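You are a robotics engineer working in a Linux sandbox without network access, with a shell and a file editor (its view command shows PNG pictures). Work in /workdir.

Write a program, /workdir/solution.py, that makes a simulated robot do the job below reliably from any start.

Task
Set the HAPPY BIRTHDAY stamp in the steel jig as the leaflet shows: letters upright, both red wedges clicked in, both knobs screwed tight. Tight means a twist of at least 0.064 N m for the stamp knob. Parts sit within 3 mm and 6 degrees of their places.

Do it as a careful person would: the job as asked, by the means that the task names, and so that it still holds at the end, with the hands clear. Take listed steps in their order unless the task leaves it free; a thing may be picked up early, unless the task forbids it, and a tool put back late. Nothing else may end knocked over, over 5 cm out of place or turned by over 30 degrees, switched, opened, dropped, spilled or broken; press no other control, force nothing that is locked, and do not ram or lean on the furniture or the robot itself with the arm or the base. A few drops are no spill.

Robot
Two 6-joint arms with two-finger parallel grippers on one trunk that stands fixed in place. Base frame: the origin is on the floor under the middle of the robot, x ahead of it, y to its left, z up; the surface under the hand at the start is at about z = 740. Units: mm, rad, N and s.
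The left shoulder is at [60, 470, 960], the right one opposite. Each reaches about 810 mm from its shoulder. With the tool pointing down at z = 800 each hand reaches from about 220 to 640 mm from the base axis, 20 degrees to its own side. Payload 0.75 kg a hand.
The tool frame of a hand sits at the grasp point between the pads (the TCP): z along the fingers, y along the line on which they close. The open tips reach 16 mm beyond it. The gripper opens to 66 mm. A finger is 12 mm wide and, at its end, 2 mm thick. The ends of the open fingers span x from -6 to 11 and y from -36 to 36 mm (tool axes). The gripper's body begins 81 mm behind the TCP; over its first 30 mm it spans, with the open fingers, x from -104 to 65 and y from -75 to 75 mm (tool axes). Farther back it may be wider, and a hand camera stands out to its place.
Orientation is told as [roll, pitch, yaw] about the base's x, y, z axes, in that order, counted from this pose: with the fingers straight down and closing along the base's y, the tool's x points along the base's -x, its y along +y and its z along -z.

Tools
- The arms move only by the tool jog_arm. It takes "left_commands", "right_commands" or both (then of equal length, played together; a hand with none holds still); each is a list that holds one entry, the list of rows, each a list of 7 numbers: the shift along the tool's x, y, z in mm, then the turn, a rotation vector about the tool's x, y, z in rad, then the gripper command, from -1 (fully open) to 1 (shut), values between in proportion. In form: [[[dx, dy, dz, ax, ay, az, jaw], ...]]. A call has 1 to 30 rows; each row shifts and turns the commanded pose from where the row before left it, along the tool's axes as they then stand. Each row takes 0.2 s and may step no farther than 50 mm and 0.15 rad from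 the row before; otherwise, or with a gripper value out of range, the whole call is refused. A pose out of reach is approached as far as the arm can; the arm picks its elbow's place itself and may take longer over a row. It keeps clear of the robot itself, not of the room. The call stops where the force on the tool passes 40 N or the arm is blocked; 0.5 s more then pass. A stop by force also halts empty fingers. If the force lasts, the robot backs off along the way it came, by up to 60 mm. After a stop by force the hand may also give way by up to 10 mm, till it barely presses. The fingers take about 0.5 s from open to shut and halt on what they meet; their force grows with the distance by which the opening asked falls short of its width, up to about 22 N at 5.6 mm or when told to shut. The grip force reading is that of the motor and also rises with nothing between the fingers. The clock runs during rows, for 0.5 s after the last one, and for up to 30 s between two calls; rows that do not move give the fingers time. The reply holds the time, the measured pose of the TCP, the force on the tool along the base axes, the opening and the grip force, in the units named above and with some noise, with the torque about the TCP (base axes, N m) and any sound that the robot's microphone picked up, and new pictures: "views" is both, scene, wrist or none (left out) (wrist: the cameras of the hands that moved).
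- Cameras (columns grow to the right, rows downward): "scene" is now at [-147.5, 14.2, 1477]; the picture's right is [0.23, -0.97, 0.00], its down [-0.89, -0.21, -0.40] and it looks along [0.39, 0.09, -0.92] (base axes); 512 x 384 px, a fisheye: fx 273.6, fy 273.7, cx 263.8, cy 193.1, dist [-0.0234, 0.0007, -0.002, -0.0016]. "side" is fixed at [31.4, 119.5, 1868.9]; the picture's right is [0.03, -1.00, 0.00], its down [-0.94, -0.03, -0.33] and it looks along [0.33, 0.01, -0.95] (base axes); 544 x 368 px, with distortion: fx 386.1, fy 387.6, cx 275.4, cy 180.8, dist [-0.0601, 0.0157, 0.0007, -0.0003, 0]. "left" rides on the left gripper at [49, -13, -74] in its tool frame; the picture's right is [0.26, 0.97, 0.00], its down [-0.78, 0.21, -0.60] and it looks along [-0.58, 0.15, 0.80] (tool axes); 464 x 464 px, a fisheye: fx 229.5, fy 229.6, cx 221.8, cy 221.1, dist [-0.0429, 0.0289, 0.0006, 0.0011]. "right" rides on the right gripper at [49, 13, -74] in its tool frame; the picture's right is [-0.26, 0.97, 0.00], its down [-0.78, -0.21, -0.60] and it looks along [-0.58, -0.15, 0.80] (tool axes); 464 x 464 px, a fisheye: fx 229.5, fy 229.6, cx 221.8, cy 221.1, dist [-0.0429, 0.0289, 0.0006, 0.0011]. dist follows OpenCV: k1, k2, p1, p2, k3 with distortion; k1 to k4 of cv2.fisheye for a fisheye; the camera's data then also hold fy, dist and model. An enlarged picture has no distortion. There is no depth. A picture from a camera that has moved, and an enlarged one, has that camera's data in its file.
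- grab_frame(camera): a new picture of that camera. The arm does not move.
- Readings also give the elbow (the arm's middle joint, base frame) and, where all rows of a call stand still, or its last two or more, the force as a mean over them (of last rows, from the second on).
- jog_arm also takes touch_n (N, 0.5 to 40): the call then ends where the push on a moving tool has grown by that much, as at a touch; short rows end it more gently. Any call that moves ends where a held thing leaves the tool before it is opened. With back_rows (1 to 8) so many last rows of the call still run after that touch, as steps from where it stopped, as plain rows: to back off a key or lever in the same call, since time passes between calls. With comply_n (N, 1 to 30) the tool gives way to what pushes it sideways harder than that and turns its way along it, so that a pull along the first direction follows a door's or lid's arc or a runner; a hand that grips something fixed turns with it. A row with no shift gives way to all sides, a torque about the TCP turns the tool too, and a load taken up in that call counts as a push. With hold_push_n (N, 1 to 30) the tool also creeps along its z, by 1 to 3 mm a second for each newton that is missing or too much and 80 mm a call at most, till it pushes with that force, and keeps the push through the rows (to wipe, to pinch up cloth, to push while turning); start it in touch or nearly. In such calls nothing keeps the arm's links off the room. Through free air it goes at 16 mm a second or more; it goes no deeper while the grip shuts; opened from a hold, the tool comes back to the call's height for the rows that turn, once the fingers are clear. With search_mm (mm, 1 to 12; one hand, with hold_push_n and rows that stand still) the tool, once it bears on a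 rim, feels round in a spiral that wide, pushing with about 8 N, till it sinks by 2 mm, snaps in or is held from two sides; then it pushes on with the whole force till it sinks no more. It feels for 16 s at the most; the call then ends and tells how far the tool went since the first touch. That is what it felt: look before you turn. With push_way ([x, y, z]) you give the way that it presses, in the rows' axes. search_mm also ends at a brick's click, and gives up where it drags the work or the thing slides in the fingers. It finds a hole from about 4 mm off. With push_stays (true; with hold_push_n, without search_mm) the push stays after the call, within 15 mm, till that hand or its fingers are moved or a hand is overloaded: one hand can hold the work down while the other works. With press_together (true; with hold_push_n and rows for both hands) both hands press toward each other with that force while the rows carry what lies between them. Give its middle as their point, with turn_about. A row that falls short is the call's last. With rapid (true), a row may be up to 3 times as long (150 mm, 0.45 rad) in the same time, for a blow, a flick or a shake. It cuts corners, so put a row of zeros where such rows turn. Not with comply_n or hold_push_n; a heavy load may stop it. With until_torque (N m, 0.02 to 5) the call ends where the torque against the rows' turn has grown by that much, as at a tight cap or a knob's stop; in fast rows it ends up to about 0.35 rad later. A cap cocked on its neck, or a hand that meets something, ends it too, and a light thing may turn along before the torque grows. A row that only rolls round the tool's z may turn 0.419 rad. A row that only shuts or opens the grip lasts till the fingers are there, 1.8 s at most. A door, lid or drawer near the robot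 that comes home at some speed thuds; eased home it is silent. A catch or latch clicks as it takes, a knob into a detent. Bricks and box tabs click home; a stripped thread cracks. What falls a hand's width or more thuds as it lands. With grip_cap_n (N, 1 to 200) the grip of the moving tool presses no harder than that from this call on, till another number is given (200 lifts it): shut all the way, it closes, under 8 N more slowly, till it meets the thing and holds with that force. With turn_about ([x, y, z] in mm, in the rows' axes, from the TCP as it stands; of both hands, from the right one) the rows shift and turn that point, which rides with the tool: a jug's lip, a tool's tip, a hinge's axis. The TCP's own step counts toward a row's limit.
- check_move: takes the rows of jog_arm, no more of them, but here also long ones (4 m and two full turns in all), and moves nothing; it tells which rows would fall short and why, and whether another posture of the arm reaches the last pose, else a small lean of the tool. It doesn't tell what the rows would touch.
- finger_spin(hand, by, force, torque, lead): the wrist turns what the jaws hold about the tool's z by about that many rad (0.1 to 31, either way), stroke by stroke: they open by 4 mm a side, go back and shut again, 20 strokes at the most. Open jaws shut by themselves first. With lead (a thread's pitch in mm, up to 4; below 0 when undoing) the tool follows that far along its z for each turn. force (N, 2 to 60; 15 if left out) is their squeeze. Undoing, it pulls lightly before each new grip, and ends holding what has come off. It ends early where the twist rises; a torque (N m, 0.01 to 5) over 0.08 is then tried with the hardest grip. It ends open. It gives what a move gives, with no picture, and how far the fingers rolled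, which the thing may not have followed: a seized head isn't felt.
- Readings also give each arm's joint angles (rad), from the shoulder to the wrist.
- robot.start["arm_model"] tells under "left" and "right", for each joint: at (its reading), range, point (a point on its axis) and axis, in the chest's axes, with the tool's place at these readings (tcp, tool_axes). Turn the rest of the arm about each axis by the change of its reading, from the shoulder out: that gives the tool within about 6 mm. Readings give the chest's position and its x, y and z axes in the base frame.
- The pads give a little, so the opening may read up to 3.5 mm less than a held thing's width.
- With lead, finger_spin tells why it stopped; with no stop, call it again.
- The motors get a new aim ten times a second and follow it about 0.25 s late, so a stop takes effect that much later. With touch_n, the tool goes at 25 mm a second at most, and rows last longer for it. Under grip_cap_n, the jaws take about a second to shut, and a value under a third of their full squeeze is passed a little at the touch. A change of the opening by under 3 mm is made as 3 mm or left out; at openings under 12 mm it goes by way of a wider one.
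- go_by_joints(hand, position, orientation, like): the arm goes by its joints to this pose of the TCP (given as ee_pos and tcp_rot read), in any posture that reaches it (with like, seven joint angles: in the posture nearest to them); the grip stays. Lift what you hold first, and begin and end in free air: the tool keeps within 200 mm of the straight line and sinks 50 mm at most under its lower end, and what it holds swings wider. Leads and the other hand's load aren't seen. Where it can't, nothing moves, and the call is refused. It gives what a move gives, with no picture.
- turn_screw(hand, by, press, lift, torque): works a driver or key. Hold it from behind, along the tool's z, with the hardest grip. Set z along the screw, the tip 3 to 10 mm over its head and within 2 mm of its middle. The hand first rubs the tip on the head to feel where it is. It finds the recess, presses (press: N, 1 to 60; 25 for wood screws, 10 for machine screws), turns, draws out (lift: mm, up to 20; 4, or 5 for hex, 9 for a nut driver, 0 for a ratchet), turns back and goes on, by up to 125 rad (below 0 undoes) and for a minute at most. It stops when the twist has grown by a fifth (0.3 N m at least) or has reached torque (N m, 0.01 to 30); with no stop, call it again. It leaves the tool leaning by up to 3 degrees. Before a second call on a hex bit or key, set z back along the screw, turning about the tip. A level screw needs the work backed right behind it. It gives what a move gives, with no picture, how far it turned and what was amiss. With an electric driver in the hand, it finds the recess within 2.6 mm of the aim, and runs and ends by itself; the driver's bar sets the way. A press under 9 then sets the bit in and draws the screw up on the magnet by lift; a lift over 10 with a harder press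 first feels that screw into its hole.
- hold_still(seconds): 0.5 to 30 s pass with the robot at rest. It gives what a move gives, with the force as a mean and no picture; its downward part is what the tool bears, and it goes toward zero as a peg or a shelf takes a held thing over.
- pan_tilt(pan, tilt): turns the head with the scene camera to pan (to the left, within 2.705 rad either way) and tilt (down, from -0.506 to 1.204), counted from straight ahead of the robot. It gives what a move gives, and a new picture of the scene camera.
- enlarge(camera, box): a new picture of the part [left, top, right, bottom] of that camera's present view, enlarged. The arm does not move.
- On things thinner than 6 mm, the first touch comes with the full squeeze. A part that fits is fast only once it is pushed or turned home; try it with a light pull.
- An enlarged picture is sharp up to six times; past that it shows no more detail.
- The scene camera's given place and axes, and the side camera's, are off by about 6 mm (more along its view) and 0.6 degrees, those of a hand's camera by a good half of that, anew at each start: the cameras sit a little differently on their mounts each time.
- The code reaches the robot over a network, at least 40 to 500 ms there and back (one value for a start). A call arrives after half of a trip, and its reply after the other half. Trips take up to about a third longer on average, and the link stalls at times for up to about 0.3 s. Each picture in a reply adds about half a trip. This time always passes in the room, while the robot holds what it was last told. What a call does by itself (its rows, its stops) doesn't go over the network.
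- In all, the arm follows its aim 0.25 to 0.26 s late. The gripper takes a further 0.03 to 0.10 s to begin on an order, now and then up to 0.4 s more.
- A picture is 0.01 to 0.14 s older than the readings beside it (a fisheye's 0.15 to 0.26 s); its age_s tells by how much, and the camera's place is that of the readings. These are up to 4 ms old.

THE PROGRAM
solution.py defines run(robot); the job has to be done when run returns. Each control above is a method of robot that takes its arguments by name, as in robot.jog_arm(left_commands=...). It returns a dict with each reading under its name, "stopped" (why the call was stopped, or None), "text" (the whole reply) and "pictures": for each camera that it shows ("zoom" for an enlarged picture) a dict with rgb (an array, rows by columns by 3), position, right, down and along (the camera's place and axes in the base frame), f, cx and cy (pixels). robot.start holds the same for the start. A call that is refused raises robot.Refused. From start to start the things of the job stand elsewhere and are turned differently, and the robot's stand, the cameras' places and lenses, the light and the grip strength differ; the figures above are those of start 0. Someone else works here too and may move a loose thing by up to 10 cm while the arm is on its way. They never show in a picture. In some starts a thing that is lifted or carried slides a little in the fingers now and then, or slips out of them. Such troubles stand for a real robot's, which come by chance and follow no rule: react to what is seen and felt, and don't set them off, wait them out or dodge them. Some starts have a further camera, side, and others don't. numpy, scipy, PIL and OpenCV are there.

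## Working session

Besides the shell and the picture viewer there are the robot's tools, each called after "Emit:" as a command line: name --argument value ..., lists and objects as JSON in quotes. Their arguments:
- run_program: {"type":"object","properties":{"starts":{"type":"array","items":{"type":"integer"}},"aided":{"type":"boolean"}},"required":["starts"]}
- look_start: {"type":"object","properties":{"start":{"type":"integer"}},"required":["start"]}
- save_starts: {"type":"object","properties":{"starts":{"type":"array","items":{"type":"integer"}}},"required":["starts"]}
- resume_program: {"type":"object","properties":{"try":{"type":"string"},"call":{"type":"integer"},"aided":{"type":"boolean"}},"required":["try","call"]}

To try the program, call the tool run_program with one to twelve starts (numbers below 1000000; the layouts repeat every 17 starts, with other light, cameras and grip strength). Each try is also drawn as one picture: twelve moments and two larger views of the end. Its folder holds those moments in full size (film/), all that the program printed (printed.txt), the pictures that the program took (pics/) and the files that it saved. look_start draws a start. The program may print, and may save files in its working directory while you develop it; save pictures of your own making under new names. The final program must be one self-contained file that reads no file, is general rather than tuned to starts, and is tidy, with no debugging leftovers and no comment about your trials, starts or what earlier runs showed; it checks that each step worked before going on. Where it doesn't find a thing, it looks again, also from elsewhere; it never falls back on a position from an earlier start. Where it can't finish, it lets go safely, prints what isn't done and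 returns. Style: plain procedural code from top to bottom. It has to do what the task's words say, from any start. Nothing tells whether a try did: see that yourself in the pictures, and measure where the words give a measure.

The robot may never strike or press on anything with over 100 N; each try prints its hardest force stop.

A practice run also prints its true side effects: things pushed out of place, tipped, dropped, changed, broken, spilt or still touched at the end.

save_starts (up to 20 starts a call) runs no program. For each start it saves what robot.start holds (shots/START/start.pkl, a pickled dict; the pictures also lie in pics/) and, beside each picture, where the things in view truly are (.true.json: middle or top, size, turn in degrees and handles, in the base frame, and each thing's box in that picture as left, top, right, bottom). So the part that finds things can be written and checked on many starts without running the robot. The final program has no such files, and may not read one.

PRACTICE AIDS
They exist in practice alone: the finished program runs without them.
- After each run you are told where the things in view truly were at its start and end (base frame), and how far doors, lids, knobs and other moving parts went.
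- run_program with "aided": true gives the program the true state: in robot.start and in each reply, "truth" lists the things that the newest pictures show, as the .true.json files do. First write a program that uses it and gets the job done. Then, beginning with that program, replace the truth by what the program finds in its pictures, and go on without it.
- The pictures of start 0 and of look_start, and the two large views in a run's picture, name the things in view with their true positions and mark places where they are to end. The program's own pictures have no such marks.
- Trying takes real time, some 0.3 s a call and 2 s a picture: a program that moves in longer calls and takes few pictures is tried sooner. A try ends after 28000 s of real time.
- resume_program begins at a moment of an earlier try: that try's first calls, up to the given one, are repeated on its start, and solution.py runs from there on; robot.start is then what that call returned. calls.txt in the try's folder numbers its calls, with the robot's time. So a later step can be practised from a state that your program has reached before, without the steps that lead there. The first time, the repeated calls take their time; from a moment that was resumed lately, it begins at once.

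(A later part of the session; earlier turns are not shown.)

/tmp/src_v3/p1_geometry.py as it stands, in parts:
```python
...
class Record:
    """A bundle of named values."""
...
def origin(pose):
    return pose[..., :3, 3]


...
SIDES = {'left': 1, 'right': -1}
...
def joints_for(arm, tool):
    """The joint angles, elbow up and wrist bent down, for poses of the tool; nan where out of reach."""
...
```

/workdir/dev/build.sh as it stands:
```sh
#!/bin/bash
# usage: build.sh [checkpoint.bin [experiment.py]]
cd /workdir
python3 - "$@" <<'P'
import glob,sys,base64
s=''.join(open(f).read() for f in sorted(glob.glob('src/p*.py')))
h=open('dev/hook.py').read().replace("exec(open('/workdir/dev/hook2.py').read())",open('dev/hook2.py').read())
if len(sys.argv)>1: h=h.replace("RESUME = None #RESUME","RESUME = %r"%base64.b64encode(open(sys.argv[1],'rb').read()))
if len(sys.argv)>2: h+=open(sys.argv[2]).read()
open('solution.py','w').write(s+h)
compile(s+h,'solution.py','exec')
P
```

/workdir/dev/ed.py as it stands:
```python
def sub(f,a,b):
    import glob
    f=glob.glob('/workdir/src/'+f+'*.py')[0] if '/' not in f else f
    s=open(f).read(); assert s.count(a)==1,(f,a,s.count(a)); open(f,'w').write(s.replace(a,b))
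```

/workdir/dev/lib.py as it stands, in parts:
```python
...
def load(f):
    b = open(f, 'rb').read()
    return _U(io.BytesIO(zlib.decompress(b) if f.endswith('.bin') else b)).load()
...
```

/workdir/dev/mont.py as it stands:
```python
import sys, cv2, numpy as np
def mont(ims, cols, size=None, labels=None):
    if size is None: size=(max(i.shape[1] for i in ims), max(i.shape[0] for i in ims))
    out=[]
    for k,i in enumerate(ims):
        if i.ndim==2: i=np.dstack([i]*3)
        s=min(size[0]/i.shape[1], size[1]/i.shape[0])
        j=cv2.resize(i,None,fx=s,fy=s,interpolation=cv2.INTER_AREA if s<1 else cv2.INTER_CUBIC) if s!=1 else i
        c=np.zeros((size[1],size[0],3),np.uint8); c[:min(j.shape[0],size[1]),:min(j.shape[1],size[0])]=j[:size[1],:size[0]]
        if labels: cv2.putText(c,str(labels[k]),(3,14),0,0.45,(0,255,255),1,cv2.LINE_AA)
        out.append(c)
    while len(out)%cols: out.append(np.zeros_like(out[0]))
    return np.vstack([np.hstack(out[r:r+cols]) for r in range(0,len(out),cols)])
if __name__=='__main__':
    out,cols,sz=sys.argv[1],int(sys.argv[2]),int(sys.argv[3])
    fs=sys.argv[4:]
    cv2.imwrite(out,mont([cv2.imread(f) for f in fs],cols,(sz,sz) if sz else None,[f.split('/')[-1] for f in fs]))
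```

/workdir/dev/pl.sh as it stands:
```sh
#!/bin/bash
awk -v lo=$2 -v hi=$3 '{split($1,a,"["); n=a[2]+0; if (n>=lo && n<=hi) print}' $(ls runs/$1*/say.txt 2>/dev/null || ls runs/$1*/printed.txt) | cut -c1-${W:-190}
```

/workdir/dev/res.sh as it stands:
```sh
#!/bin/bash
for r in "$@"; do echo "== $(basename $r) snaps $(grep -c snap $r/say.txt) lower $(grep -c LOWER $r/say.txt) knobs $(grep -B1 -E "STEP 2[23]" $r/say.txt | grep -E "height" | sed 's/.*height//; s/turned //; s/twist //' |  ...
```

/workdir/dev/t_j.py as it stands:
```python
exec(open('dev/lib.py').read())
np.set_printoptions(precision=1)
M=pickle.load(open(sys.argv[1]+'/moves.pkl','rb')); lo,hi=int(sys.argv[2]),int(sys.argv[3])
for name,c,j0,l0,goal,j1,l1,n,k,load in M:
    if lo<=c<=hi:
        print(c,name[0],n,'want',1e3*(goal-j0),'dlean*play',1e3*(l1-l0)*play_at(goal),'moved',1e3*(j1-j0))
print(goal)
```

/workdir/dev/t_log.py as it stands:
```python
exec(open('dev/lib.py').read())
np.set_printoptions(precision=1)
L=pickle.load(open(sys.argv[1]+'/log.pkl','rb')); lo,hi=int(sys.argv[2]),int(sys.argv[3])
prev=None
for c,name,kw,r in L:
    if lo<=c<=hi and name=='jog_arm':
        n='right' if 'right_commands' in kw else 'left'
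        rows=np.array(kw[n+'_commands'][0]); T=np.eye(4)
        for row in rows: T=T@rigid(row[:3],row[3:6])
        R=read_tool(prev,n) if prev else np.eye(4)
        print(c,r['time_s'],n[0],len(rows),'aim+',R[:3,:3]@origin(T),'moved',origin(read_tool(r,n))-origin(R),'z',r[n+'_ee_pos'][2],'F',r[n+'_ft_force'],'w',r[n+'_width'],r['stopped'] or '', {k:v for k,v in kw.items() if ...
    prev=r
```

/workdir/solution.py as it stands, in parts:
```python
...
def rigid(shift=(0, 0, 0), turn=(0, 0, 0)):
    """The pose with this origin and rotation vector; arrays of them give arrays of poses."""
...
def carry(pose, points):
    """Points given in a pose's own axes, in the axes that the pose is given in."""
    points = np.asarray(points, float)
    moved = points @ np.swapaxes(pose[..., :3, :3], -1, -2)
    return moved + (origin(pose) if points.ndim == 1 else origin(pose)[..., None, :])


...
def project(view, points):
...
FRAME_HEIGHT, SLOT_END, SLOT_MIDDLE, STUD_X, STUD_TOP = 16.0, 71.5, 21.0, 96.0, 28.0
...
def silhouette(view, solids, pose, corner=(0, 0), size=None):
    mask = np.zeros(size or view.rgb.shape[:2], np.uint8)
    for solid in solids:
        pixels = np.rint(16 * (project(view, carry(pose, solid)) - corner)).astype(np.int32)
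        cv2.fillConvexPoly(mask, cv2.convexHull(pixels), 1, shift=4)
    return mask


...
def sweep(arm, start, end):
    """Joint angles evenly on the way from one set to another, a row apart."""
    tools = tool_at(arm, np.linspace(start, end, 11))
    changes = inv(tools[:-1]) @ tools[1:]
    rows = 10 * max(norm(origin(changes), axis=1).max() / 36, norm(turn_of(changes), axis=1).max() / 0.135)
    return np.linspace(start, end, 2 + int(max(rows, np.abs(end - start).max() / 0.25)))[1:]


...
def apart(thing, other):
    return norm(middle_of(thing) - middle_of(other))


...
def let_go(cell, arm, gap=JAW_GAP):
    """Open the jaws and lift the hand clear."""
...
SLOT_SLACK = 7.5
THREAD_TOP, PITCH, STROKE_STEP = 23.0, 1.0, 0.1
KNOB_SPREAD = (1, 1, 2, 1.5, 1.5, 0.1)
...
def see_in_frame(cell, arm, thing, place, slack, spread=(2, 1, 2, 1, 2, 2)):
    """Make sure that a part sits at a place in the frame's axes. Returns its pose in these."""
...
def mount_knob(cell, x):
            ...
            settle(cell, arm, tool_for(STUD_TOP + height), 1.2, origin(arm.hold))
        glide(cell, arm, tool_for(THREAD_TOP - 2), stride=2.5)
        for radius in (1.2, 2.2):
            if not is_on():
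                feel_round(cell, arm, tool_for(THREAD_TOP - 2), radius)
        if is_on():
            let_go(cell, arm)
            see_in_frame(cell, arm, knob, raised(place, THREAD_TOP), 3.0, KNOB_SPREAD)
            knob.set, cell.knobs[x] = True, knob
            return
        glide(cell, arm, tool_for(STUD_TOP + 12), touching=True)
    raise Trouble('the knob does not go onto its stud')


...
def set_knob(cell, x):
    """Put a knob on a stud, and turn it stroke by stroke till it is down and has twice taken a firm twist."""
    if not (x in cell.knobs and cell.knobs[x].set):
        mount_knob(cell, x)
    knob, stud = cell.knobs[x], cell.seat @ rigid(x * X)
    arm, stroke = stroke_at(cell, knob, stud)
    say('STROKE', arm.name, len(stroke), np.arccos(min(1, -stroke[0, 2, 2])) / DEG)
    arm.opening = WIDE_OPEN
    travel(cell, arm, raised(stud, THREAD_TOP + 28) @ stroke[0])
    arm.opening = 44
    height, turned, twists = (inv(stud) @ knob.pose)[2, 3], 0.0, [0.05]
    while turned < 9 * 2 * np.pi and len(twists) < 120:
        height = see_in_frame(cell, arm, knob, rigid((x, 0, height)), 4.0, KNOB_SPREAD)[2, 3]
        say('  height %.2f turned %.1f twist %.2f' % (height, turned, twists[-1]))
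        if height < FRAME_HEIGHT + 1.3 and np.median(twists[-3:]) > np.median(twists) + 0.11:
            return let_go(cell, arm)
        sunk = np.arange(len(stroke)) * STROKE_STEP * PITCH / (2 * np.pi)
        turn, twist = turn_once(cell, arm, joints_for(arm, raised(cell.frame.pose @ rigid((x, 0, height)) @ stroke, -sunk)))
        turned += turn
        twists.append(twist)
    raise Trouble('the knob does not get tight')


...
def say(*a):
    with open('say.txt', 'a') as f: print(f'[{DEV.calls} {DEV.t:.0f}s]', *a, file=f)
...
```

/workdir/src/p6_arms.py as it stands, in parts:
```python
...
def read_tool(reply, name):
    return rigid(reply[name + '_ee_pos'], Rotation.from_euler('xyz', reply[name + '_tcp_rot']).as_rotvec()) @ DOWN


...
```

```bash
cd /workdir; W=170 dev/pl.sh 029_start135 70 175 | grep -v "fit r frameH share" | head -70; echo; W=170 dev/pl.sh 029_start136 78 125 | head -30
```

```text
[70 152s]   fit r frame share 0.76 [-0.02  0.59  1.83] [-0.12 -0.22 -0.03] z 1.8 w 66.0
[77 162s]     settle 4 [ 1.04 -0.52  0.45] [-0.3  -0.07  0.1 ]
[81 169s] REPLY jog_arm {} stopped in row 6 (right hand): the held thing left the tool; the commanded pose is now the measured one ['stopped in row 6 (right hand): the he
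[81 169s] TROUBLE the right arm was stopped: stopped in row 6 (right hand): the held thing left the tool; the commanded pose is now the measured one 
[93 179s] survey {'leaflet': 0, 'jig': 0, 'frame': 1, 'wedge': 2, 'knob': 2} **AABDEHHIKLPPRTYY []
[93 179s] PLAN frame None [ 720. -334.] ('right', 'tilt 25', np.float64(21.0), 4.5, True, array([500., -82.]), 5.4)
[95 194s]   fit r frame share 0.71 [-0.13  0.88  1.77] [-0.01 -0.08 -0.06] z 1.7 w 66.0
[104 207s]     settle 4 [ 0.16 -0.56  0.65] [-0.14 -0.05 -0.09]
[108 213s] REPLY jog_arm {} stopped in row 4 (right hand): the force on the tool passed its limit at 40 N (the readings are from after the stop); the commanded pose is no
[108 213s] TROUBLE the right arm was stopped: stopped in row 4 (right hand): the force on the tool passed its limit at 40 N (the readings are from after the stop); the co
[109 214s]   ASIDE frame
[111 216s] REPLY jog_arm {} stopped in row 4 (right hand): the force on the tool passed its limit at 40 N (the readings are from after the stop); the commanded pose is no
[111 216s] TROUBLE the right arm was stopped: stopped in row 4 (right hand): the force on the tool passed its limit at 40 N (the readings are from after the stop); the co
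[112 217s]   ASIDE frame
[114 219s] REPLY jog_arm {} stopped in row 4 (right hand): the force on the tool passed its limit at 40 N (the readings are from after the stop); the commanded pose is no
[114 219s] TROUBLE the right arm was stopped: stopped in row 4 (right hand): the force on the tool passed its limit at 40 N (the readings are from after the stop); the co
[115 220s]   ASIDE frame
[117 222s] REPLY jog_arm {} stopped in row 4 (right hand): the force on the tool passed its limit at 40 N (the readings are from after the stop); the commanded pose is no
[117 222s] TROUBLE the right arm was stopped: stopped in row 4 (right hand): the force on the tool passed its limit at 40 N (the readings are from after the stop); the co
[118 223s]   ASIDE frame
[135 244s] survey {'leaflet': 0, 'jig': 0, 'frame': 1, 'wedge': 2, 'knob': 2} **AABDEHHIKLPPRTYY []
[135 244s] PLAN frame None [312. -86.] ('right', 'tilt 5', np.float64(21.0), 4.5, True, array([500., -82.]), 5.1)
[137 259s]   fit r frame share 0.75 [ 0.67 -0.89 -1.62] [-0.23 -0.31 -0.01] z -1.6 w 65.7
[147 275s]     glide 2 miss [ 0.32 -1.1  -0.31] [-0.18 -0.26 -0.15] [1.8, 1.7, 1.5]
[152 282s]     settle 5 [-0.09  0.13  0.5 ] [-0.06 -0.09  0.15]
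[154 286s]     glide 10 miss [-0.49  0.01 -2.49] [-0.3   0.42 -0.09] [-6.0, -4.5, 1.4]
[155 286s]   LOWER 0 [0.25 0.88 1.97] [0.64 0.19 0.05]
[160 293s]   fit r frame share 0.86 [ 0.19 -0.3  -1.5 ] [-0.54  0.21 -0.04] z 7.6 w 65.7
[160 293s] STEP 4 set_stamp 21.0 0
[160 293s] PLAN stamp * [583.  56.] ('left', 'tilt 30', np.float64(20.0), 4.5, False, array([320., -23.]), 6.4)
[160 293s] PLAN stamp * [575. -68.] ('right', 'tilt 30', np.float64(20.0), 4.5, True, array([ 522., -134.]), 5.2)
[162 300s]   fit r stampf share 0.73 [0.31 1.26 0.64] [ 0.1  -0.38  5.07] z 0.7 w 65.7
[169 310s]     settle 5 [0.75 0.   1.63] [ 0.22 -0.34  0.12]
[175 318s]     settle 6 [-0.76  0.22 -1.4 ] [-0.01  0.    0.2 ]

[80 199s]     settle 6 [-0.35 -0.76 -2.38] [ 0.01 -0.01 -0.1 ]
[85 208s] REPLY jog_arm {} stopped in row 9 (right hand): the held thing left the tool; the commanded pose is now the measured one ['stopped in row 9 (right hand): the he
[85 208s] TROUBLE the right arm was stopped: stopped in row 9 (right hand): the held thing left the tool; the commanded pose is now the measured one 
[87 212s]     glide 1 miss [-0.99 -0.84 -0.55] [-0.21  0.25  0.21] [6.8, 3.0, -5.3]
[98 222s] survey {'leaflet': 0, 'jig': 0, 'frame': 1, 'wedge': 2, 'knob': 2} **AABDEHHIKLPPRTYY []
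[98 222s] PLAN frame None [ 582. -186.] ('right', 'tilt 10', np.float64(21.0), 4.5, True, array([452., -34.]), 4.4)
[100 241s]   fit r frame share 0.80 [ 0.68 -0.09 -0.7 ] [-0.15  0.12 -0.  ] z -0.8 w 65.9
[107 254s]   fit r frameH share 0.91 [ 0.76  0.2  -0.77] [0.29 0.19 0.35] z 45.5 w 20.8
[109 258s]   fit r frameH share 0.87 [ 0.04 -0.22 -0.11] [-0.23  0.06  0.09] z 52.9 w 20.8
[110 261s]     glide 2 miss [-2.75  1.62 -2.88] [0.67 0.86 0.32] [-2.1, -1.7, 1.4]
[116 270s]     settle 6 [-0.87  0.   -0.98] [0.11 0.24 0.24]
[118 275s]     glide 10 miss [ 0.17  0.33 -1.84] [-0.28  0.19  0.05] [1.3, 1.3, 1.9]
[119 275s]   fit r frameH share 0.85 [-0.1   0.13 -0.07] [-0.25 -0.06 -0.12] z 9.2 w 20.8
[119 275s]   LOWER 0 [0.78 0.37 1.07] [0.46 0.22 0.03]
[124 284s]   fit r frame share 0.92 [ 0.61 -0.25 -0.99] [-0.44  0.5   0.02] z 7.7 w 65.7
[124 284s] STEP 4 set_stamp 21.0 0
[124 284s] PLAN stamp * [ 475. -265.] ('right', 'tilt 15', np.float64(20.0), 4.5, True, array([474., -87.]), 3.2)
[124 284s] PLAN stamp * [553.  85.] ('left', 'tilt 25', np.float64(24.0), 4.5, False, array([302.,  51.]), 6.4)
```

```bash
cd /workdir; python3 dev/t_log.py runs/029_start135 69 122 | cut -c1-170; python3 dev/t_j.py runs/029_start135 104 104 | head -1;  python3 dev/t_log.py runs/029_start136 74 90 | cut -c1-170; ls runs/029_start135/v0*jpg | head -12; ls runs/029_start135/pics | head -5
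```

```text
69 151.6 r 20 aim+ [ 446.1  134.6 -190.8] moved [ 440.9  133.1 -203.3] z 800.2 F [-6.6, -1.4, 3.4] w 66.0  
71 153.4 r 4 aim+ [0. 0. 0.] moved [ 0.   0.7 -0.8] z 799.4 F [-9.2, -2.0, 3.0] w 30.0  
72 155.8 r 9 aim+ [ -0.6  -1.9 -23.3] moved [  0.1  -1.6 -24.2] z 775.2 F [-2.6, 0.2, 4.2] w 30.0  
73 157.0 r 3 aim+ [ 5.2  1.1 -0.8] moved [ 2.4  0.5 -2.8] z 772.4 F [-17.5, -2.3, 3.5] w 30.0  
74 158.4 r 4 aim+ [ -0.3   0.4 -10.7] moved [  1.5   0.2 -10.2] z 762.2 F [-18.8, -2.4, 3.2] w 30.0  
75 159.6 r 3 aim+ [ 3.5  0.9 24.2] moved [-3.8 -0.4 -3.2] z 759.0 F [17.0, 3.0, -6.2] w 30.0  
76 161.0 r 3 aim+ [ -3.2  -0.9 -16.5] moved [3.7 0.1 5.2] z 764.2 F [-10.9, -1.3, 1.4] w 30.0  
77 162.2 r 3 aim+ [ 3.2  1.4 17.2] moved [-2.6  0.7 -2.8] z 761.4 F [20.2, 3.4, -6.1] w 30.0  
78 163.8 r 4 aim+ [0. 0. 0.] moved [-0.1  0.   0. ] z 761.4 F [20.3, 2.8, 0.2] w 20.8  
79 166.3 r 9 aim+ [ 3.1 -1.3 54.3] moved [-1.5 -2.  40.2] z 801.6 F [4.8, 0.9, -9.2] w 20.8  
81 168.7 r 18 aim+ [-200.3  244.9  -12.7] moved [-14.9  65.2  85.6] z 887.2 F [-7.1, -1.3, -1.0] w 0.0 stopped in row 6 (right hand): the held thing left the tool; the co
82 169.9 r 3 aim+ [0.8 0.5 5.4] moved [0.7 0.2 0. ] z 887.2 F [-0.1, -0.2, -2.4] w 0.0  
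83 171.1 r 3 aim+ [0.7 0.2 0. ] moved [0.2 0.3 1.4] z 888.6 F [-10.5, -2.3, -2.1] w 0.0  
84 172.7 r 4 aim+ [0. 0. 0.] moved [ 0.  -0.3 -2.3] z 886.3 F [-2.4, -1.6, -2.9] w 10.9  
85 174.5 r 4 aim+ [0. 0. 0.] moved [0.2 0.1 0.9] z 887.2 F [8.7, 2.2, 0.1] w 66.0  
86 178.9 r 19 aim+ [-427.7 -196.9  110.3] moved [-427.  -196.5  114.8] z 1002.0 F [-0.5, 0.6, 2.7] w 66.0  
94 194.0 r 20 aim+ [ 454.5  144.5 -188.8] moved [ 449.6  140.1 -200.7] z 801.3 F [-19.0, -4.0, 1.3] w 66.0  
96 195.9 r 4 aim+ [0. 0. 0.] moved [ 0.   0.7 -0.3] z 801.0 F [-9.7, -1.1, 3.1] w 30.0  
97 198.3 r 9 aim+ [ -1.   -0.5 -25. ] moved [  0.6   0.1 -20.7] z 780.3 F [2.8, -0.1, 4.3] w 30.0  
98 199.7 r 4 aim+ [ 4.4 -0.9 -6. ] moved [  0.9   1.2 -11.4] z 768.9 F [-18.3, -2.9, 3.9] w 30.0  
99 200.9 r 3 aim+ [ 5.4  0.4 26.9] moved [-0.6 -2.3 -1.6] z 767.3 F [19.4, 3.8, -6.3] w 30.0  
100 202.1 r 3 aim+ [2.2 3.9 6.5] moved [0.1 1.4 2.9] z 770.2 F [2.7, 0.9, -6.9] w 30.0  
101 203.5 r 4 aim+ [ -7.   -1.7 -36.4] moved [ 3.7  1.6 -2.7] z 767.5 F [-12.3, -3.4, 4.6] w 30.0  
102 204.8 r 3 aim+ [-5.4 -3.8 -9.4] moved [-1.   0.  -4.3] z 763.2 F [-0.3, 0.9, 2.0] w 30.0  
103 206.1 r 3 aim+ [ 5.9 -0.4 27.3] moved [-2.5 -2.5 -1.3] z 761.9 F [10.9, 2.4, -5.5] w 30.0  
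104 207.3 r 3 aim+ [0.5 3.4 0. ] moved [ 0.5  1.6 -0.8] z 761.1 F [6.1, 0.6, -4.7] w 30.0  
105 208.8 r 4 aim+ [0. 0. 0.] moved [ 0.1 -0.2  0.4] z 761.5 F [4.4, 0.8, 0.4] w 20.8  
106 211.2 r 9 aim+ [ 1.7  0.1 54.3] moved [-4.3 -2.1 39.6] z 801.1 F [10.0, 2.4, -10.2] w 20.8  
108 212.9 r 22 aim+ [-205.9  236.1  -12.7] moved [ 5.5  1.9 37.1] z 838.2 F [-11.9, -3.1, -2.5] w 20.8 stopped in row 4 (right hand): the force on the tool passed its lim
109 214.1 r 3 aim+ [1.2 0.5 5.5] moved [0.5 0.2 1.7] z 839.9 F [-14.4, -2.6, -2.9] w 20.8  
111 215.8 r 22 aim+ [-390.6  168.2  -33.6] moved [-0.6  0.3  2.7] z 842.6 F [-9.7, -2.6, -2.9] w 20.8 stopped in row 4 (right hand): the force on the tool passed its limi
112 217.0 r 3 aim+ [1.2 0.5 5.5] moved [0.3 0.1 2.3] z 844.9 F [-13.8, -1.8, -4.1] w 20.8  
114 218.7 r 21 aim+ [-375.4  213.   -39.4] moved [0.1 0.2 0.3] z 845.2 F [8.0, 1.7, -0.4] w 20.8 stopped in row 4 (right hand): the force on the tool passed its limit at 
115 219.9 r 3 aim+ [1.2 0.5 5.5] moved [-0.4 -0.1 -0.3] z 844.9 F [10.3, 2.4, -1.3] w 20.8  
117 221.6 r 24 aim+ [-385.2  251.4  -41.1] moved [-0.3  2.1  9. ] z 853.9 F [10.9, 2.2, -0.4] w 20.8 stopped in row 4 (right hand): the force on the tool passed its limit
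118 222.7 r 3 aim+ [1.1 0.5 5.5] moved [-0.2 -0.5 -0.1] z 853.8 F [-8.6, -2.1, -4.1] w 20.8  
120 227.6 r 19 aim+ [-392.2  228.9  -48.2] moved [-383.6  229.6  -41.8] z 812.0 F [-0.5, -0.4, 2.2] w 20.8  
121 230.0 r 9 aim+ [ -4.4   1.7 -43.3] moved [ -6.1   0.6 -42.4] z 769.6 F [0.3, 0.4, 2.9] w 20.8  
122 231.2 r 3 aim+ [ 3.3  3.  -4.5] moved [ 1.7  0.2 -6.8] z 762.8 F [-5.4, -6.9, 3.2] w 20.8  
104 r 2 want [  0.8  -0.7   4.2   3.4 -10.5  -6. ] dlean*play [ 2.7  0.   0.   4.2 -2.  -5. ] moved [  0.7   0.6   3.7   7.8 -11.   -9.6]
74 189.4 r 9 aim+ [  0.7  -4.8 -26.4] moved [  1.6  -4.8 -22.3] z 778.5 F [2.5, 1.1, 5.0] w 30.0  
75 191.1 r 4 aim+ [ 1.3  5.5 -7.2] moved [  0.3   5.4 -11.5] z 767.0 F [-19.8, -8.3, 2.0] w 30.0  
76 192.6 r 3 aim+ [ 7.2 -1.2 24.9] moved [ 0.3 -4.3  0.7] z 767.7 F [22.7, 9.3, -5.1] w 30.0  
77 194.1 r 3 aim+ [ -7.3   0.1 -22.3] moved [-0.9  0.9 -0.5] z 767.2 F [-14.7, -5.8, 2.2] w 30.0  
78 195.6 r 3 aim+ [0.8 1.8 1.4] moved [1.9 1.8 4. ] z 771.2 F [-19.7, -9.9, 2.0] w 30.0  
79 197.1 r 3 aim+ [-1.3 -2.7 -5.6] moved [-2.3 -0.7 -5. ] z 766.2 F [5.3, 3.2, 2.5] w 30.0  
80 198.6 r 3 aim+ [2.8 0.6 5.2] moved [1.8 0.9 4.7] z 770.9 F [-19.9, -8.3, 3.4] w 30.0  
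81 200.3 r 4 aim+ [ -1.7  -1.2 -14.3] moved [ -0.8  -0.9 -12.8] z 758.1 F [-7.9, -3.5, 4.1] w 30.0  
82 201.9 r 3 aim+ [ 7.6  4.4 27.7] moved [0.7 0.2 0.1] z 758.2 F [17.4, 8.1, -6.1] w 30.0  
83 203.3 r 3 aim+ [0.8 0.9 4.2] moved [-0.3  0.1  2.1] z 760.3 F [-0.2, 0.1, -6.0] w 30.0  
84 205.3 r 4 aim+ [0. 0. 0.] moved [ 0.2 -0.3  1.1] z 761.4 F [1.3, 0.3, -1.1] w 20.8  
85 208.2 r 9 aim+ [ 0.8 -1.9 51.6] moved [ 0.3 -0.9 52.9] z 814.3 F [-14.7, -7.2, -1.9] w 0.0 stopped in row 9 (right hand): the held thing left the tool; the commanded p
86 209.7 r 3 aim+ [1.3 1.  4.8] moved [0.1 0.2 0.3] z 814.6 F [-6.4, -2.3, -0.5] w 0.0  
87 211.8 r 6 aim+ [ 2.8  0.8 39.2] moved [ 0.7  0.5 25.2] z 839.8 F [6.8, 3.0, -5.3] w 0.0  
88 213.4 r 3 aim+ [ -2.3  -0.  -13.6] moved [0.1 0.3 1.3] z 841.1 F [-8.4, -2.9, -2.5] w 0.0  
89 215.2 r 4 aim+ [0. 0. 0.] moved [0.2 0.3 0.4] z 841.5 F [-4.7, -2.5, -2.0] w 10.9  
90 217.4 r 4 aim+ [0. 0. 0.] moved [-0.2  0.3 -1.6] z 839.9 F [15.1, 5.2, -0.2] w 65.9  
runs/029_start135/v0010_001_survey.jpg
runs/029_start135/v0068_002_survey.jpg
runs/029_start135/v0070_003_frame.jpg
runs/029_start135/v0080_004_frameH.jpg
runs/029_start135/v0093_005_survey.jpg
runs/029_start135/v0095_006_frame.jpg
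runs/029_start135/v0107_007_frameH.jpg
runs/029_start135/v0110_008_frameH.jpg
runs/029_start135/v0110_009_frameH.jpg
runs/029_start135/v0113_010_frameH.jpg
runs/029_start135/v0113_011_frameH.jpg
runs/029_start135/v0116_012_frameH.jpg
000_left.json
000_left.png
000_right.json
000_right.png
000_scene.json
```

```bash
cd /workdir; python3 - <<'E'
exec(open('dev/ed.py').read())
sub('pc', "            knob.set, cell.knobs[x] = True, knob\n", "            knob.set, knob.twists, cell.knobs[x] = True, [], knob\n")
sub('pc', """    height, turned, twists = (inv(stud) @ knob.pose)[2, 3], 0.0, [0.05]
    while turned < 9 * 2 * np.pi and len(twists) < 120:
        height = see_in_frame(cell, arm, knob, rigid((x, 0, height)), 4.0, KNOB_SPREAD)[2, 3]
        say('  height %.2f turned %.1f twist %.2f' % (height, turned, twists[-1]))
        if height < FRAME_HEIGHT + 1.3 and np.median(twists[-3:]) > np.median(twists) + 0.11:
            return let_go(cell, arm)
""", """    height, turned, twists = (inv(stud) @ knob.pose)[2, 3], 0.0, knob.twists
    while turned < 9 * 2 * np.pi and len(twists) < 150:
        height = see_in_frame(cell, arm, knob, rigid((x, 0, height)), 4.0, KNOB_SPREAD)[2, 3]
        say('  height %.2f turned %.1f twist %.2f' % (height, turned, (twists or [0])[-1]))
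        if height < FRAME_HEIGHT + 2.4 and twists and np.median(twists[-3:]) > np.median(twists[:12]) + FIRM_TWIST:
            return let_go(cell, arm)
""")
sub('pc', '''"""Put a knob on a stud, and turn it stroke by stroke till it is down and has twice taken a firm twist."""''',
'''"""Put a knob on a stud, and turn it stroke by stroke till it is down and has twice taken a firm twist.

    The twist is counted from that of the first strokes, which is the friction of wrist and thread.
    """''')
sub('pc', "THREAD_TOP, PITCH, STROKE_STEP = 23.0, 1.0, 0.1", "THREAD_TOP, PITCH, STROKE_STEP, FIRM_TWIST = 23.0, 1.0, 0.1, 0.085")
sub('p7', '''    """Joint angles evenly on the way from one set to another, a row apart."""
''', '''    """Joint angles evenly on the way from one set to another, a row apart.

    An arm that is nearly straight goes slowly, because its joints' friction then reads as a large force.
    """
''')
sub('p7', """    return np.linspace(start, end, 2 + int(max(rows, np.abs(end - start).max() / 0.25)))[1:]
""", """    rows = max(rows, np.abs(end - start).max() / 0.25) * (3 if min(start[2], end[2]) < 0.85 else 1)
    return np.linspace(start, end, 2 + int(rows))[1:]
""")
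sub('p5', "np.rint(16 * (project(view, carry(pose, solid)) - corner)).astype(np.int32)", "np.rint(16 * np.clip(project(view, carry(pose, solid)) - corner, -1e4, 1e4)).astype(np.int32)")
E
ls runs/029_start135/ck00* runs/029_start140/ck06*; dev/build.sh runs/029_start135/ck0068_03.bin; cat >> solution.py <<'E'
def set_stamp(*a): raise SystemError('enough')
E
```

```text
runs/029_start135/ck0000_01.bin
runs/029_start135/ck0061_02.bin
runs/029_start135/ck0068_03.bin
runs/029_start140/ck0601_19.bin
runs/029_start140/ck0633_20.bin
runs/029_start140/ck0672_21.bin
```

Emit:
resume_program --try "029_start135" --call 68

```text
start 135: the program ran to its end; ended at 222 s after 50 calls; force stops 0; side effects: none; picture: runs/030_start135/film.png
truly, at the start (base frame, mm): stamp frame middle [712.0, -343.0, 754.0], turned -163.0 degrees; flower stamp middle [586.0, 55.0, 758.0], turned 127.0 degrees; letter h stamp middle [296.0, -411.0, 758.0], turned -103.0 degrees; letter a stamp middle [449.0, -240.0, 758.0], turned 47.0 degrees; letter p stamp middle [510.0, 318.0, 758.0], turned 47.0 degrees; letter p stamp middle [591.0, 145.0, 758.0], turned 16.0 degrees; letter y stamp middle [381.0, 217.0, 758.0], turned -141.0 degrees; flower stamp middle [578.0, -69.0, 758.0], turned -90.0 degrees; letter b stamp middle [420.0, -95.0, 758.0], turned 131.0 degrees; letter i stamp middle [588.0, -9.0, 758.0], turned 107.0 degrees; letter r stamp middle [657.0, 130.0, 758.0], turned -120.0 degrees; letter t stamp middle [562.0, 216.0, 758.0], turned 25.0 degrees; letter h stamp middle [485.0, 114.0, 758.0], turned -118.0 degrees; letter d stamp middle [685.0, 252.0, 758.0], turned -154.0 degrees; letter a stamp middle [458.0, -401.0, 758.0], turned 128.0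 degrees; letter y stamp middle [601.0, -137.0, 758.0], turned -69.0 degrees
truly, at the end (base frame, mm): stamp frame middle [502.0, -83.0, 762.0], turned -90.0 degrees; flower stamp middle [586.0, 55.0, 758.0], turned 127.0 degrees; letter h stamp middle [296.0, -411.0, 758.0], turned -103.0 degrees; letter a stamp middle [449.0, -240.0, 758.0], turned 47.0 degrees; letter p stamp middle [510.0, 318.0, 758.0], turned 47.0 degrees; letter p stamp middle [591.0, 145.0, 758.0], turned 16.0 degrees; letter y stamp middle [381.0, 217.0, 758.0], turned -141.0 degrees; flower stamp middle [578.0, -69.0, 758.0], turned -90.0 degrees; letter b stamp middle [420.0, -95.0, 758.0], turned 131.0 degrees; letter i stamp middle [588.0, -9.0, 758.0], turned 107.0 degrees; letter r stamp middle [657.0, 130.0, 758.0], turned -120.0 degrees; letter t stamp middle [562.0, 216.0, 758.0], turned 25.0 degrees; letter h stamp middle [485.0, 114.0, 758.0], turned -118.0 degrees; letter d stamp middle [685.0, 252.0, 758.0], turned -154.0 degrees; letter a stamp middle [458.0, -401.0, 758.0], turned 128.0 degrees; letter y stamp middle [601.0, -137.0, 758.0], turned -69.0 degrees
Traceback (most recent call last):
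  File "solution.py", line 2119, in run
    _run(_Spy(robot))
    ~~~~^^^^^^^^^^^^^
  File "solution.py", line 1997, in run
    while steps and attempt(cell, *steps[0][1:]):
                    ~~~~~~~^^^^^^^^^^^^^^^^^^^^^
  File "solution.py", line 2087, in attempt
    return _attempt(cell, step, *a)
  File "solution.py", line 1973, in attempt
    step(cell, *arguments)
    ~~~~^^^^^^^^^^^^^^^^^^
  File "solution.py", line 2127, in set_stamp
    def set_stamp(*a): raise SystemError('enough')
                       ^^^^^^^^^^^^^^^^^^^^^^^^^^^
SystemError: enough
```

```bash
cd /workdir; cut -c1-170 runs/030_start135/say.txt | head -30; python3 dev/t_log.py runs/030_start135 76 112 | cut -c1-150 | grep -E " r (1[0-9]|2[0-9]|30|9) "; dev/build.sh runs/029_start140/ck0672_21.bin
```

```text
[68 0s] STEP 3 set_frame
[68 0s] PLAN frame None [ 712. -341.] ('right', 'tilt 25', np.float64(21.0), 4.5, True, array([500., -82.]), 5.2)
[70 141s]   fit r frame share 0.75 [-0.49  0.81  1.48] [-0.07 -0.15 -0.05] z 1.5 w 66.0
[79 155s]   fit r frameH share 0.82 [ 0.26 -0.1   0.61] [ 0.16 -0.51  0.05] z 44.8 w 20.8
[80 158s] REPLY jog_arm {} stopped in row 6 (right hand): the held thing left the tool; the commanded pose is now the measured one ['stopped in row 6 (right hand): the he
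[80 158s] TROUBLE the right arm was stopped: stopped in row 6 (right hand): the held thing left the tool; the commanded pose is now the measured one 
[92 168s] survey {'leaflet': 0, 'jig': 0, 'frame': 1, 'wedge': 2, 'knob': 2} **AABDEHHIKLPPRTYY []
[92 168s] PLAN frame None [ 721. -346.] ('right', 'tilt 25', np.float64(21.0), 4.5, True, array([500., -82.]), 5.5)
[94 184s]   fit r frame share 0.76 [-0.16  0.58  1.66] [-0.07 -0.17 -0.04] z 1.6 w 66.0
[104 198s]   fit r frameH share 0.83 [-1.43 -0.17 -1.07] [ 0.08 -0.77  0.33] z 45.5 w 20.8
[106 204s]   fit r frameH share 0.80 [0.38 0.03 0.3 ] [-0.15  0.26  0.07] z 53.6 w 20.8
[106 204s]   fit r frameH share 0.80 [ 0. -0.  0.] [-0.01  0.    0.  ] z 53.6 w 20.8
[107 206s]     glide 2 miss [-4.08  3.28 -1.16] [ 0.91  1.24 -0.15] [-2.1, -1.5, 0.8]
[112 215s]     glide 10 miss [-0.13 -0.41 -1.17] [-0.28  0.21  0.09] [-2.7, -1.3, 3.2]
[113 215s]   fit r frameH share 0.70 [-0.01  0.14  0.  ] [ 0.08  0.23 -0.19] z 8.1 w 20.8
[113 215s]   fit r frameH share 0.70 [-0.    0.01  0.  ] [ 0.02 -0.   -0.01] z 8.1 w 20.8
[113 215s]   LOWER 0 [0.01 0.24 0.02] [0.36 0.04 0.04]
[118 222s]   fit r frame share 0.83 [ 0.21 -0.33 -0.46] [-0.45  0.1  -0.  ] z 7.5 w 65.7
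[118 222s] STEP 4 set_stamp 21.0 0
[118 222s] end; real 86 s
78 154.8 r 9 aim+ [ 5.2 -1.  78.4] moved [-3.8 -1.3 42.7] z 805.2 F [23.2, 3.8, -7.6] w 20.8  
80 157.6 r 18 aim+ [-199.9  244.9  -15.5] moved [-20.4  67.6  77.7] z 882.9 F [-13.6, -3.5, -1.8] w 0.0 stopped in row 6 (right hand): the held thing 
85 167.8 r 19 aim+ [-420.  -201.   115.2] moved [-420.3 -200.8  118.4] z 1000.7 F [-0.1, 1.1, 2.4] w 66.0  
93 183.8 r 20 aim+ [ 457.3  130.9 -187.5] moved [ 450.4  128.8 -203.3] z 797.4 F [-18.4, -3.8, 2.7] w 66.0  
96 188.1 r 9 aim+ [  0.7  -4.6 -21.7] moved [  3.2  -4.7 -15.4] z 782.2 F [2.9, -0.1, 4.3] w 30.0  
103 198.5 r 9 aim+ [ 8.1  0.1 84.4] moved [-2.8  0.  43.7] z 804.0 F [6.7, 1.1, -9.7] w 20.8  
105 203.8 r 22 aim+ [-209.3  248.7  -16.2] moved [-199.1  248.     9.2] z 813.2 F [-5.7, -3.9, 1.0] w 20.8  
112 214.6 r 12 aim+ [ 0.7  0.4 -3.3] moved [-0.3 -0.4 -3.9] z 767.4 F [-2.7, -1.3, 3.2] w 20.8  
```

Emit:
resume_program --try "029_start140" --call 672

```text
start 140: the program ran to its end; ended at 2152 s after 403 calls; force stops 0; side effects: none; picture: runs/031_start140/film.png
truly, at the start (base frame, mm): stamp frame middle [566.0, -490.0, 754.0], turned 3.0 degrees; flower stamp middle [299.0, -3.0, 758.0], turned -117.0 degrees; letter h stamp middle [485.0, -260.0, 758.0], turned 138.0 degrees; letter a stamp middle [494.0, -395.0, 758.0], turned -164.0 degrees; letter p stamp middle [404.0, 86.0, 758.0], turned -72.0 degrees; letter p stamp middle [319.0, -47.0, 758.0], turned -61.0 degrees; letter y stamp middle [347.0, -102.0, 758.0], turned 170.0 degrees; flower stamp middle [549.0, -185.0, 758.0], turned 95.0 degrees; letter b stamp middle [427.0, -276.0, 758.0], turned 22.0 degrees; letter i stamp middle [552.0,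 -132.0, 758.0], turned -8.0 degrees; letter r stamp middle [430.0, 296.0, 758.0], turned 70.0 degrees; letter t stamp middle [584.0, 75.0, 758.0], turned -55.0 degrees; letter h stamp middle [539.0, 316.0, 758.0], turned -86.0 degrees; letter d stamp middle [511.0, 356.0, 758.0], turned 12.0 degrees; letter a stamp middle [389.0, -218.0, 758.0], turned 116.0 degrees; letter y stamp middle [398.0, 213.0, 758.0], turned 48.0 degrees
truly, at the end (base frame, mm): stamp frame middle [452.0, -83.0, 762.0], turned -90.0 degrees; flower stamp middle [473.0, -24.0, 766.0], turned -90.0 degrees; letter h stamp middle [473.0, -44.0, 766.0], turned -90.0 degrees; letter a stamp middle [431.0, -116.0, 766.0], turned -90.0 degrees; letter p stamp middle [473.0, -92.0, 766.0], turned -90.0 degrees; letter p stamp middle [473.0, -76.0, 766.0], turned -90.0 degrees; letter y stamp middle [473.0, -108.0, 766.0], turned -90.0 degrees; flower stamp middle [473.0, -128.0, 766.0], turned 90.0 degrees; letter b stamp middle [431.0, -20.0, 766.0], turned -90.0 degrees; letter i stamp middle [431.0, -36.0, 766.0], turned -90.0 degrees; letter r stamp middle [431.0, -52.0, 766.0], turned -90.0 degrees; letter t stamp middle [431.0, -68.0, 766.0], turned -90.0 degrees; letter h stamp middle [431.0, -84.0, 766.0], turned -90.0 degrees; letter d stamp middle [431.0, -100.0, 766.0], turned -90.0 degrees; letter a stamp middle [473.0, -60.0, 766.0], turned -90.0 degrees; letter y stamp middle [431.0, -132.0, 766.0], turned -90.0 degrees
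```

```bash
cd /workdir; cat > dev/t_rows.py <<'E'
exec(open('dev/lib.py').read())
np.set_printoptions(precision=2)
L=pickle.load(open(sys.argv[1]+'/log.pkl','rb'))
prev=None
for c,name,kw,r in L:
    if c in map(int,sys.argv[2:]):
        n='right' if 'right_commands' in kw else 'left'
        rows=np.array(kw[n+'_commands'][0]); T=read_tool(prev,n); A=Record(shoulder=np.array([60.,470*SIDES[n],960]))
        print(c,'start',joints_for(A,T),'end',joints_for(A,read_tool(r,n)), r.get('heard'), r['text'].split('\n')[0][:200])
        for row in rows[:8]:
            T2=T@rigid(row[:3],row[3:6]); print('   ',origin(T2)-origin(T),'%.3f'%norm(row[3:6]),joints_for(A,T2)); T=T2
    prev=r
E
python3 dev/t_rows.py runs/029_start135 81 108 111; python3 dev/t_rows.py runs/029_start136 85 | head -3; N=5 dev/res.sh runs/031*; grep height runs/031_start140/say.txt | sed -n '20,28p;38,60p'
```

```text
== 031_start140 snaps 0 lower 0 knobs  16.57 38.8 0.21| 16.35 39.0 0.29| 
[832 1600s]   height 17.47 turned 32.3 twist 0.01
[839 1616s]   height 18.24 turned 34.0 twist 0.03
[846 1631s]   height 16.86 turned 35.7 twist 0.01
[854 1650s]   height 16.61 turned 37.5 twist 0.07
[863 1664s]   height 16.61 turned 38.3 twist 0.20
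[872 1677s]   height 16.57 turned 38.8 twist 0.21
[924 1780s]   height 22.00 turned 0.0 twist 0.00
[932 1803s]   height 22.02 turned 2.5 twist 0.08
[939 1822s]   height 21.43 turned 5.0 twist 0.05
[1009 2035s]   height 17.53 turned 30.0 twist -0.00
[1016 2056s]   height 17.02 turned 32.5 twist -0.01
[1023 2076s]   height 16.74 turned 35.0 twist 0.01
[1030 2098s]   height 16.21 turned 37.5 twist 0.07
[1039 2111s]   height 16.37 turned 38.1 twist 0.21
[1047 2123s]   height 16.37 turned 38.6 twist 0.11
[1056 2135s]   height 16.35 turned 39.0 twist 0.29Traceback (most recent call last):
  File "/workdir/dev/t_rows.py", line 9, in <module>
    print(c,'start',joints_for(A,T),'end',joints_for(A,read_tool(r,n)), r.get('heard'), r['text'].split('\n')[0][:200])
                                                                                        ~^^^^^^^^
KeyError: 'text'
Traceback (most recent call last):
  File "/workdir/dev/t_rows.py", line 9, in <module>
    print(c,'start',joints_for(A,T),'end',joints_for(A,read_tool(r,n)), r.get('heard'), r['text'].split('\n')[0][:200])
                                                                                        ~^^^^^^^^
KeyError: 'text'
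```

```bash
cd /workdir; sed -i "s/, r\['text'\].split('\\\\n')\[0\]\[:200\]//" dev/t_rows.py; python3 dev/t_rows.py runs/029_start135 81 108 111; python3 dev/t_rows.py runs/029_start136 85 | head -3
```

```text
81 start [ 0.17  0.96  0.95  0.07  0.81 -0.18] end [ 0.26  0.79  1.01  0.14  0.84 -0.39] None
    [ 5.7   1.02 25.71] 0.040 [ 0.17  0.92  0.95  0.07  0.81 -0.18]
    [ 4.69  0.84 25.92] 0.040 [ 0.17  0.88  0.95  0.07  0.81 -0.18]
    [ 3.67  0.66 26.09] 0.040 [ 0.17  0.84  0.95  0.07  0.81 -0.18]
    [-16.35  30.84  -4.88] 0.132 [ 0.21  0.82  0.99  0.12  0.83 -0.29]
    [-15.18  28.95  -0.67] 0.127 [ 0.25  0.81  1.02  0.16  0.84 -0.4 ]
    [-16.56  28.03  -0.33] 0.127 [ 0.29  0.79  1.05  0.2   0.85 -0.51]
    [-17.88  27.03  -0.  ] 0.127 [ 0.33  0.77  1.08  0.24  0.86 -0.62]
    [-19.13  25.96   0.33] 0.127 [ 0.37  0.76  1.1   0.28  0.87 -0.73]
108 start [ 0.19  1.    0.87  0.02  0.86 -0.06] end [ 0.19  0.93  0.89  0.02  0.85 -0.06] None
    [ 6.22  1.26 28.63] 0.044 [ 0.19  0.95  0.87  0.02  0.86 -0.06]
    [ 4.98  1.01 28.88] 0.044 [ 0.19  0.91  0.87  0.02  0.86 -0.06]
    [ 3.74  0.76 29.07] 0.044 [ 0.19  0.87  0.87  0.02  0.86 -0.06]
    [ 2.49  0.51 29.21] 0.044 [ 0.19  0.82  0.87  0.02  0.86 -0.06]
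    [ 1.24  0.26 29.3 ] 0.044 [ 0.19  0.78  0.87  0.02  0.86 -0.06]
    [-16.36  29.7   -6.12] 0.139 [ 0.23  0.76  0.92  0.07  0.86 -0.18]
    [-15.84  28.44  -1.62] 0.134 [ 0.27  0.74  0.95  0.11  0.87 -0.3 ]
    [-17.23  27.46  -1.26] 0.134 [ 0.31  0.72  0.99  0.16  0.88 -0.42]
111 start [ 0.2   0.93  0.89  0.02  0.85 -0.06] end [ 0.19  0.92  0.9   0.03  0.85 -0.06] None
    [ 6.02  1.27 40.15] 0.061 [ 0.2   0.87  0.89  0.02  0.85 -0.06]
    [ 2.64  0.58 26.43] 0.040 [ 0.2   0.83  0.88  0.02  0.85 -0.06]
    [ 1.61  0.37 26.52] 0.040 [ 0.2   0.79  0.88  0.02  0.85 -0.06]
    [-22.57  28.66 -10.79] 0.138 [0.25 0.77 0.94 0.   0.89 0.12]
    [-22.55  26.05  -7.78] 0.133 [ 0.3   0.75  0.99 -0.02  0.92  0.3 ]
    [-24.01  23.81  -7.22] 0.131 [ 0.36  0.73  1.03 -0.04  0.95  0.48]
    [-25.25  21.5   -6.63] 0.129 [ 0.41  0.7   1.08 -0.05  0.98  0.65]
    [-26.25  19.12  -6.03] 0.128 [ 0.46  0.68  1.13 -0.07  1.    0.83]
85 start [0.42 1.1  0.76 0.15 1.23 1.82] end [0.42 1.01 0.75 0.14 1.33 1.83] None
    [ 0.14 -0.33  7.36] 0.001 [0.42 1.08 0.76 0.15 1.25 1.82]
    [ 0.14 -0.33  7.36] 0.001 [0.42 1.07 0.76 0.15 1.26 1.82]
```

```bash
cd /workdir; python3 - <<'E'
exec(open('dev/ed.py').read())
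sub('p7', "* (3 if min(start[2], end[2]) < 0.85 else 1)", "* np.interp(min(start[2], end[2]), (0.9, 1.3), (3, 1))")
E
dev/build.sh
```

```text
(no output)
```

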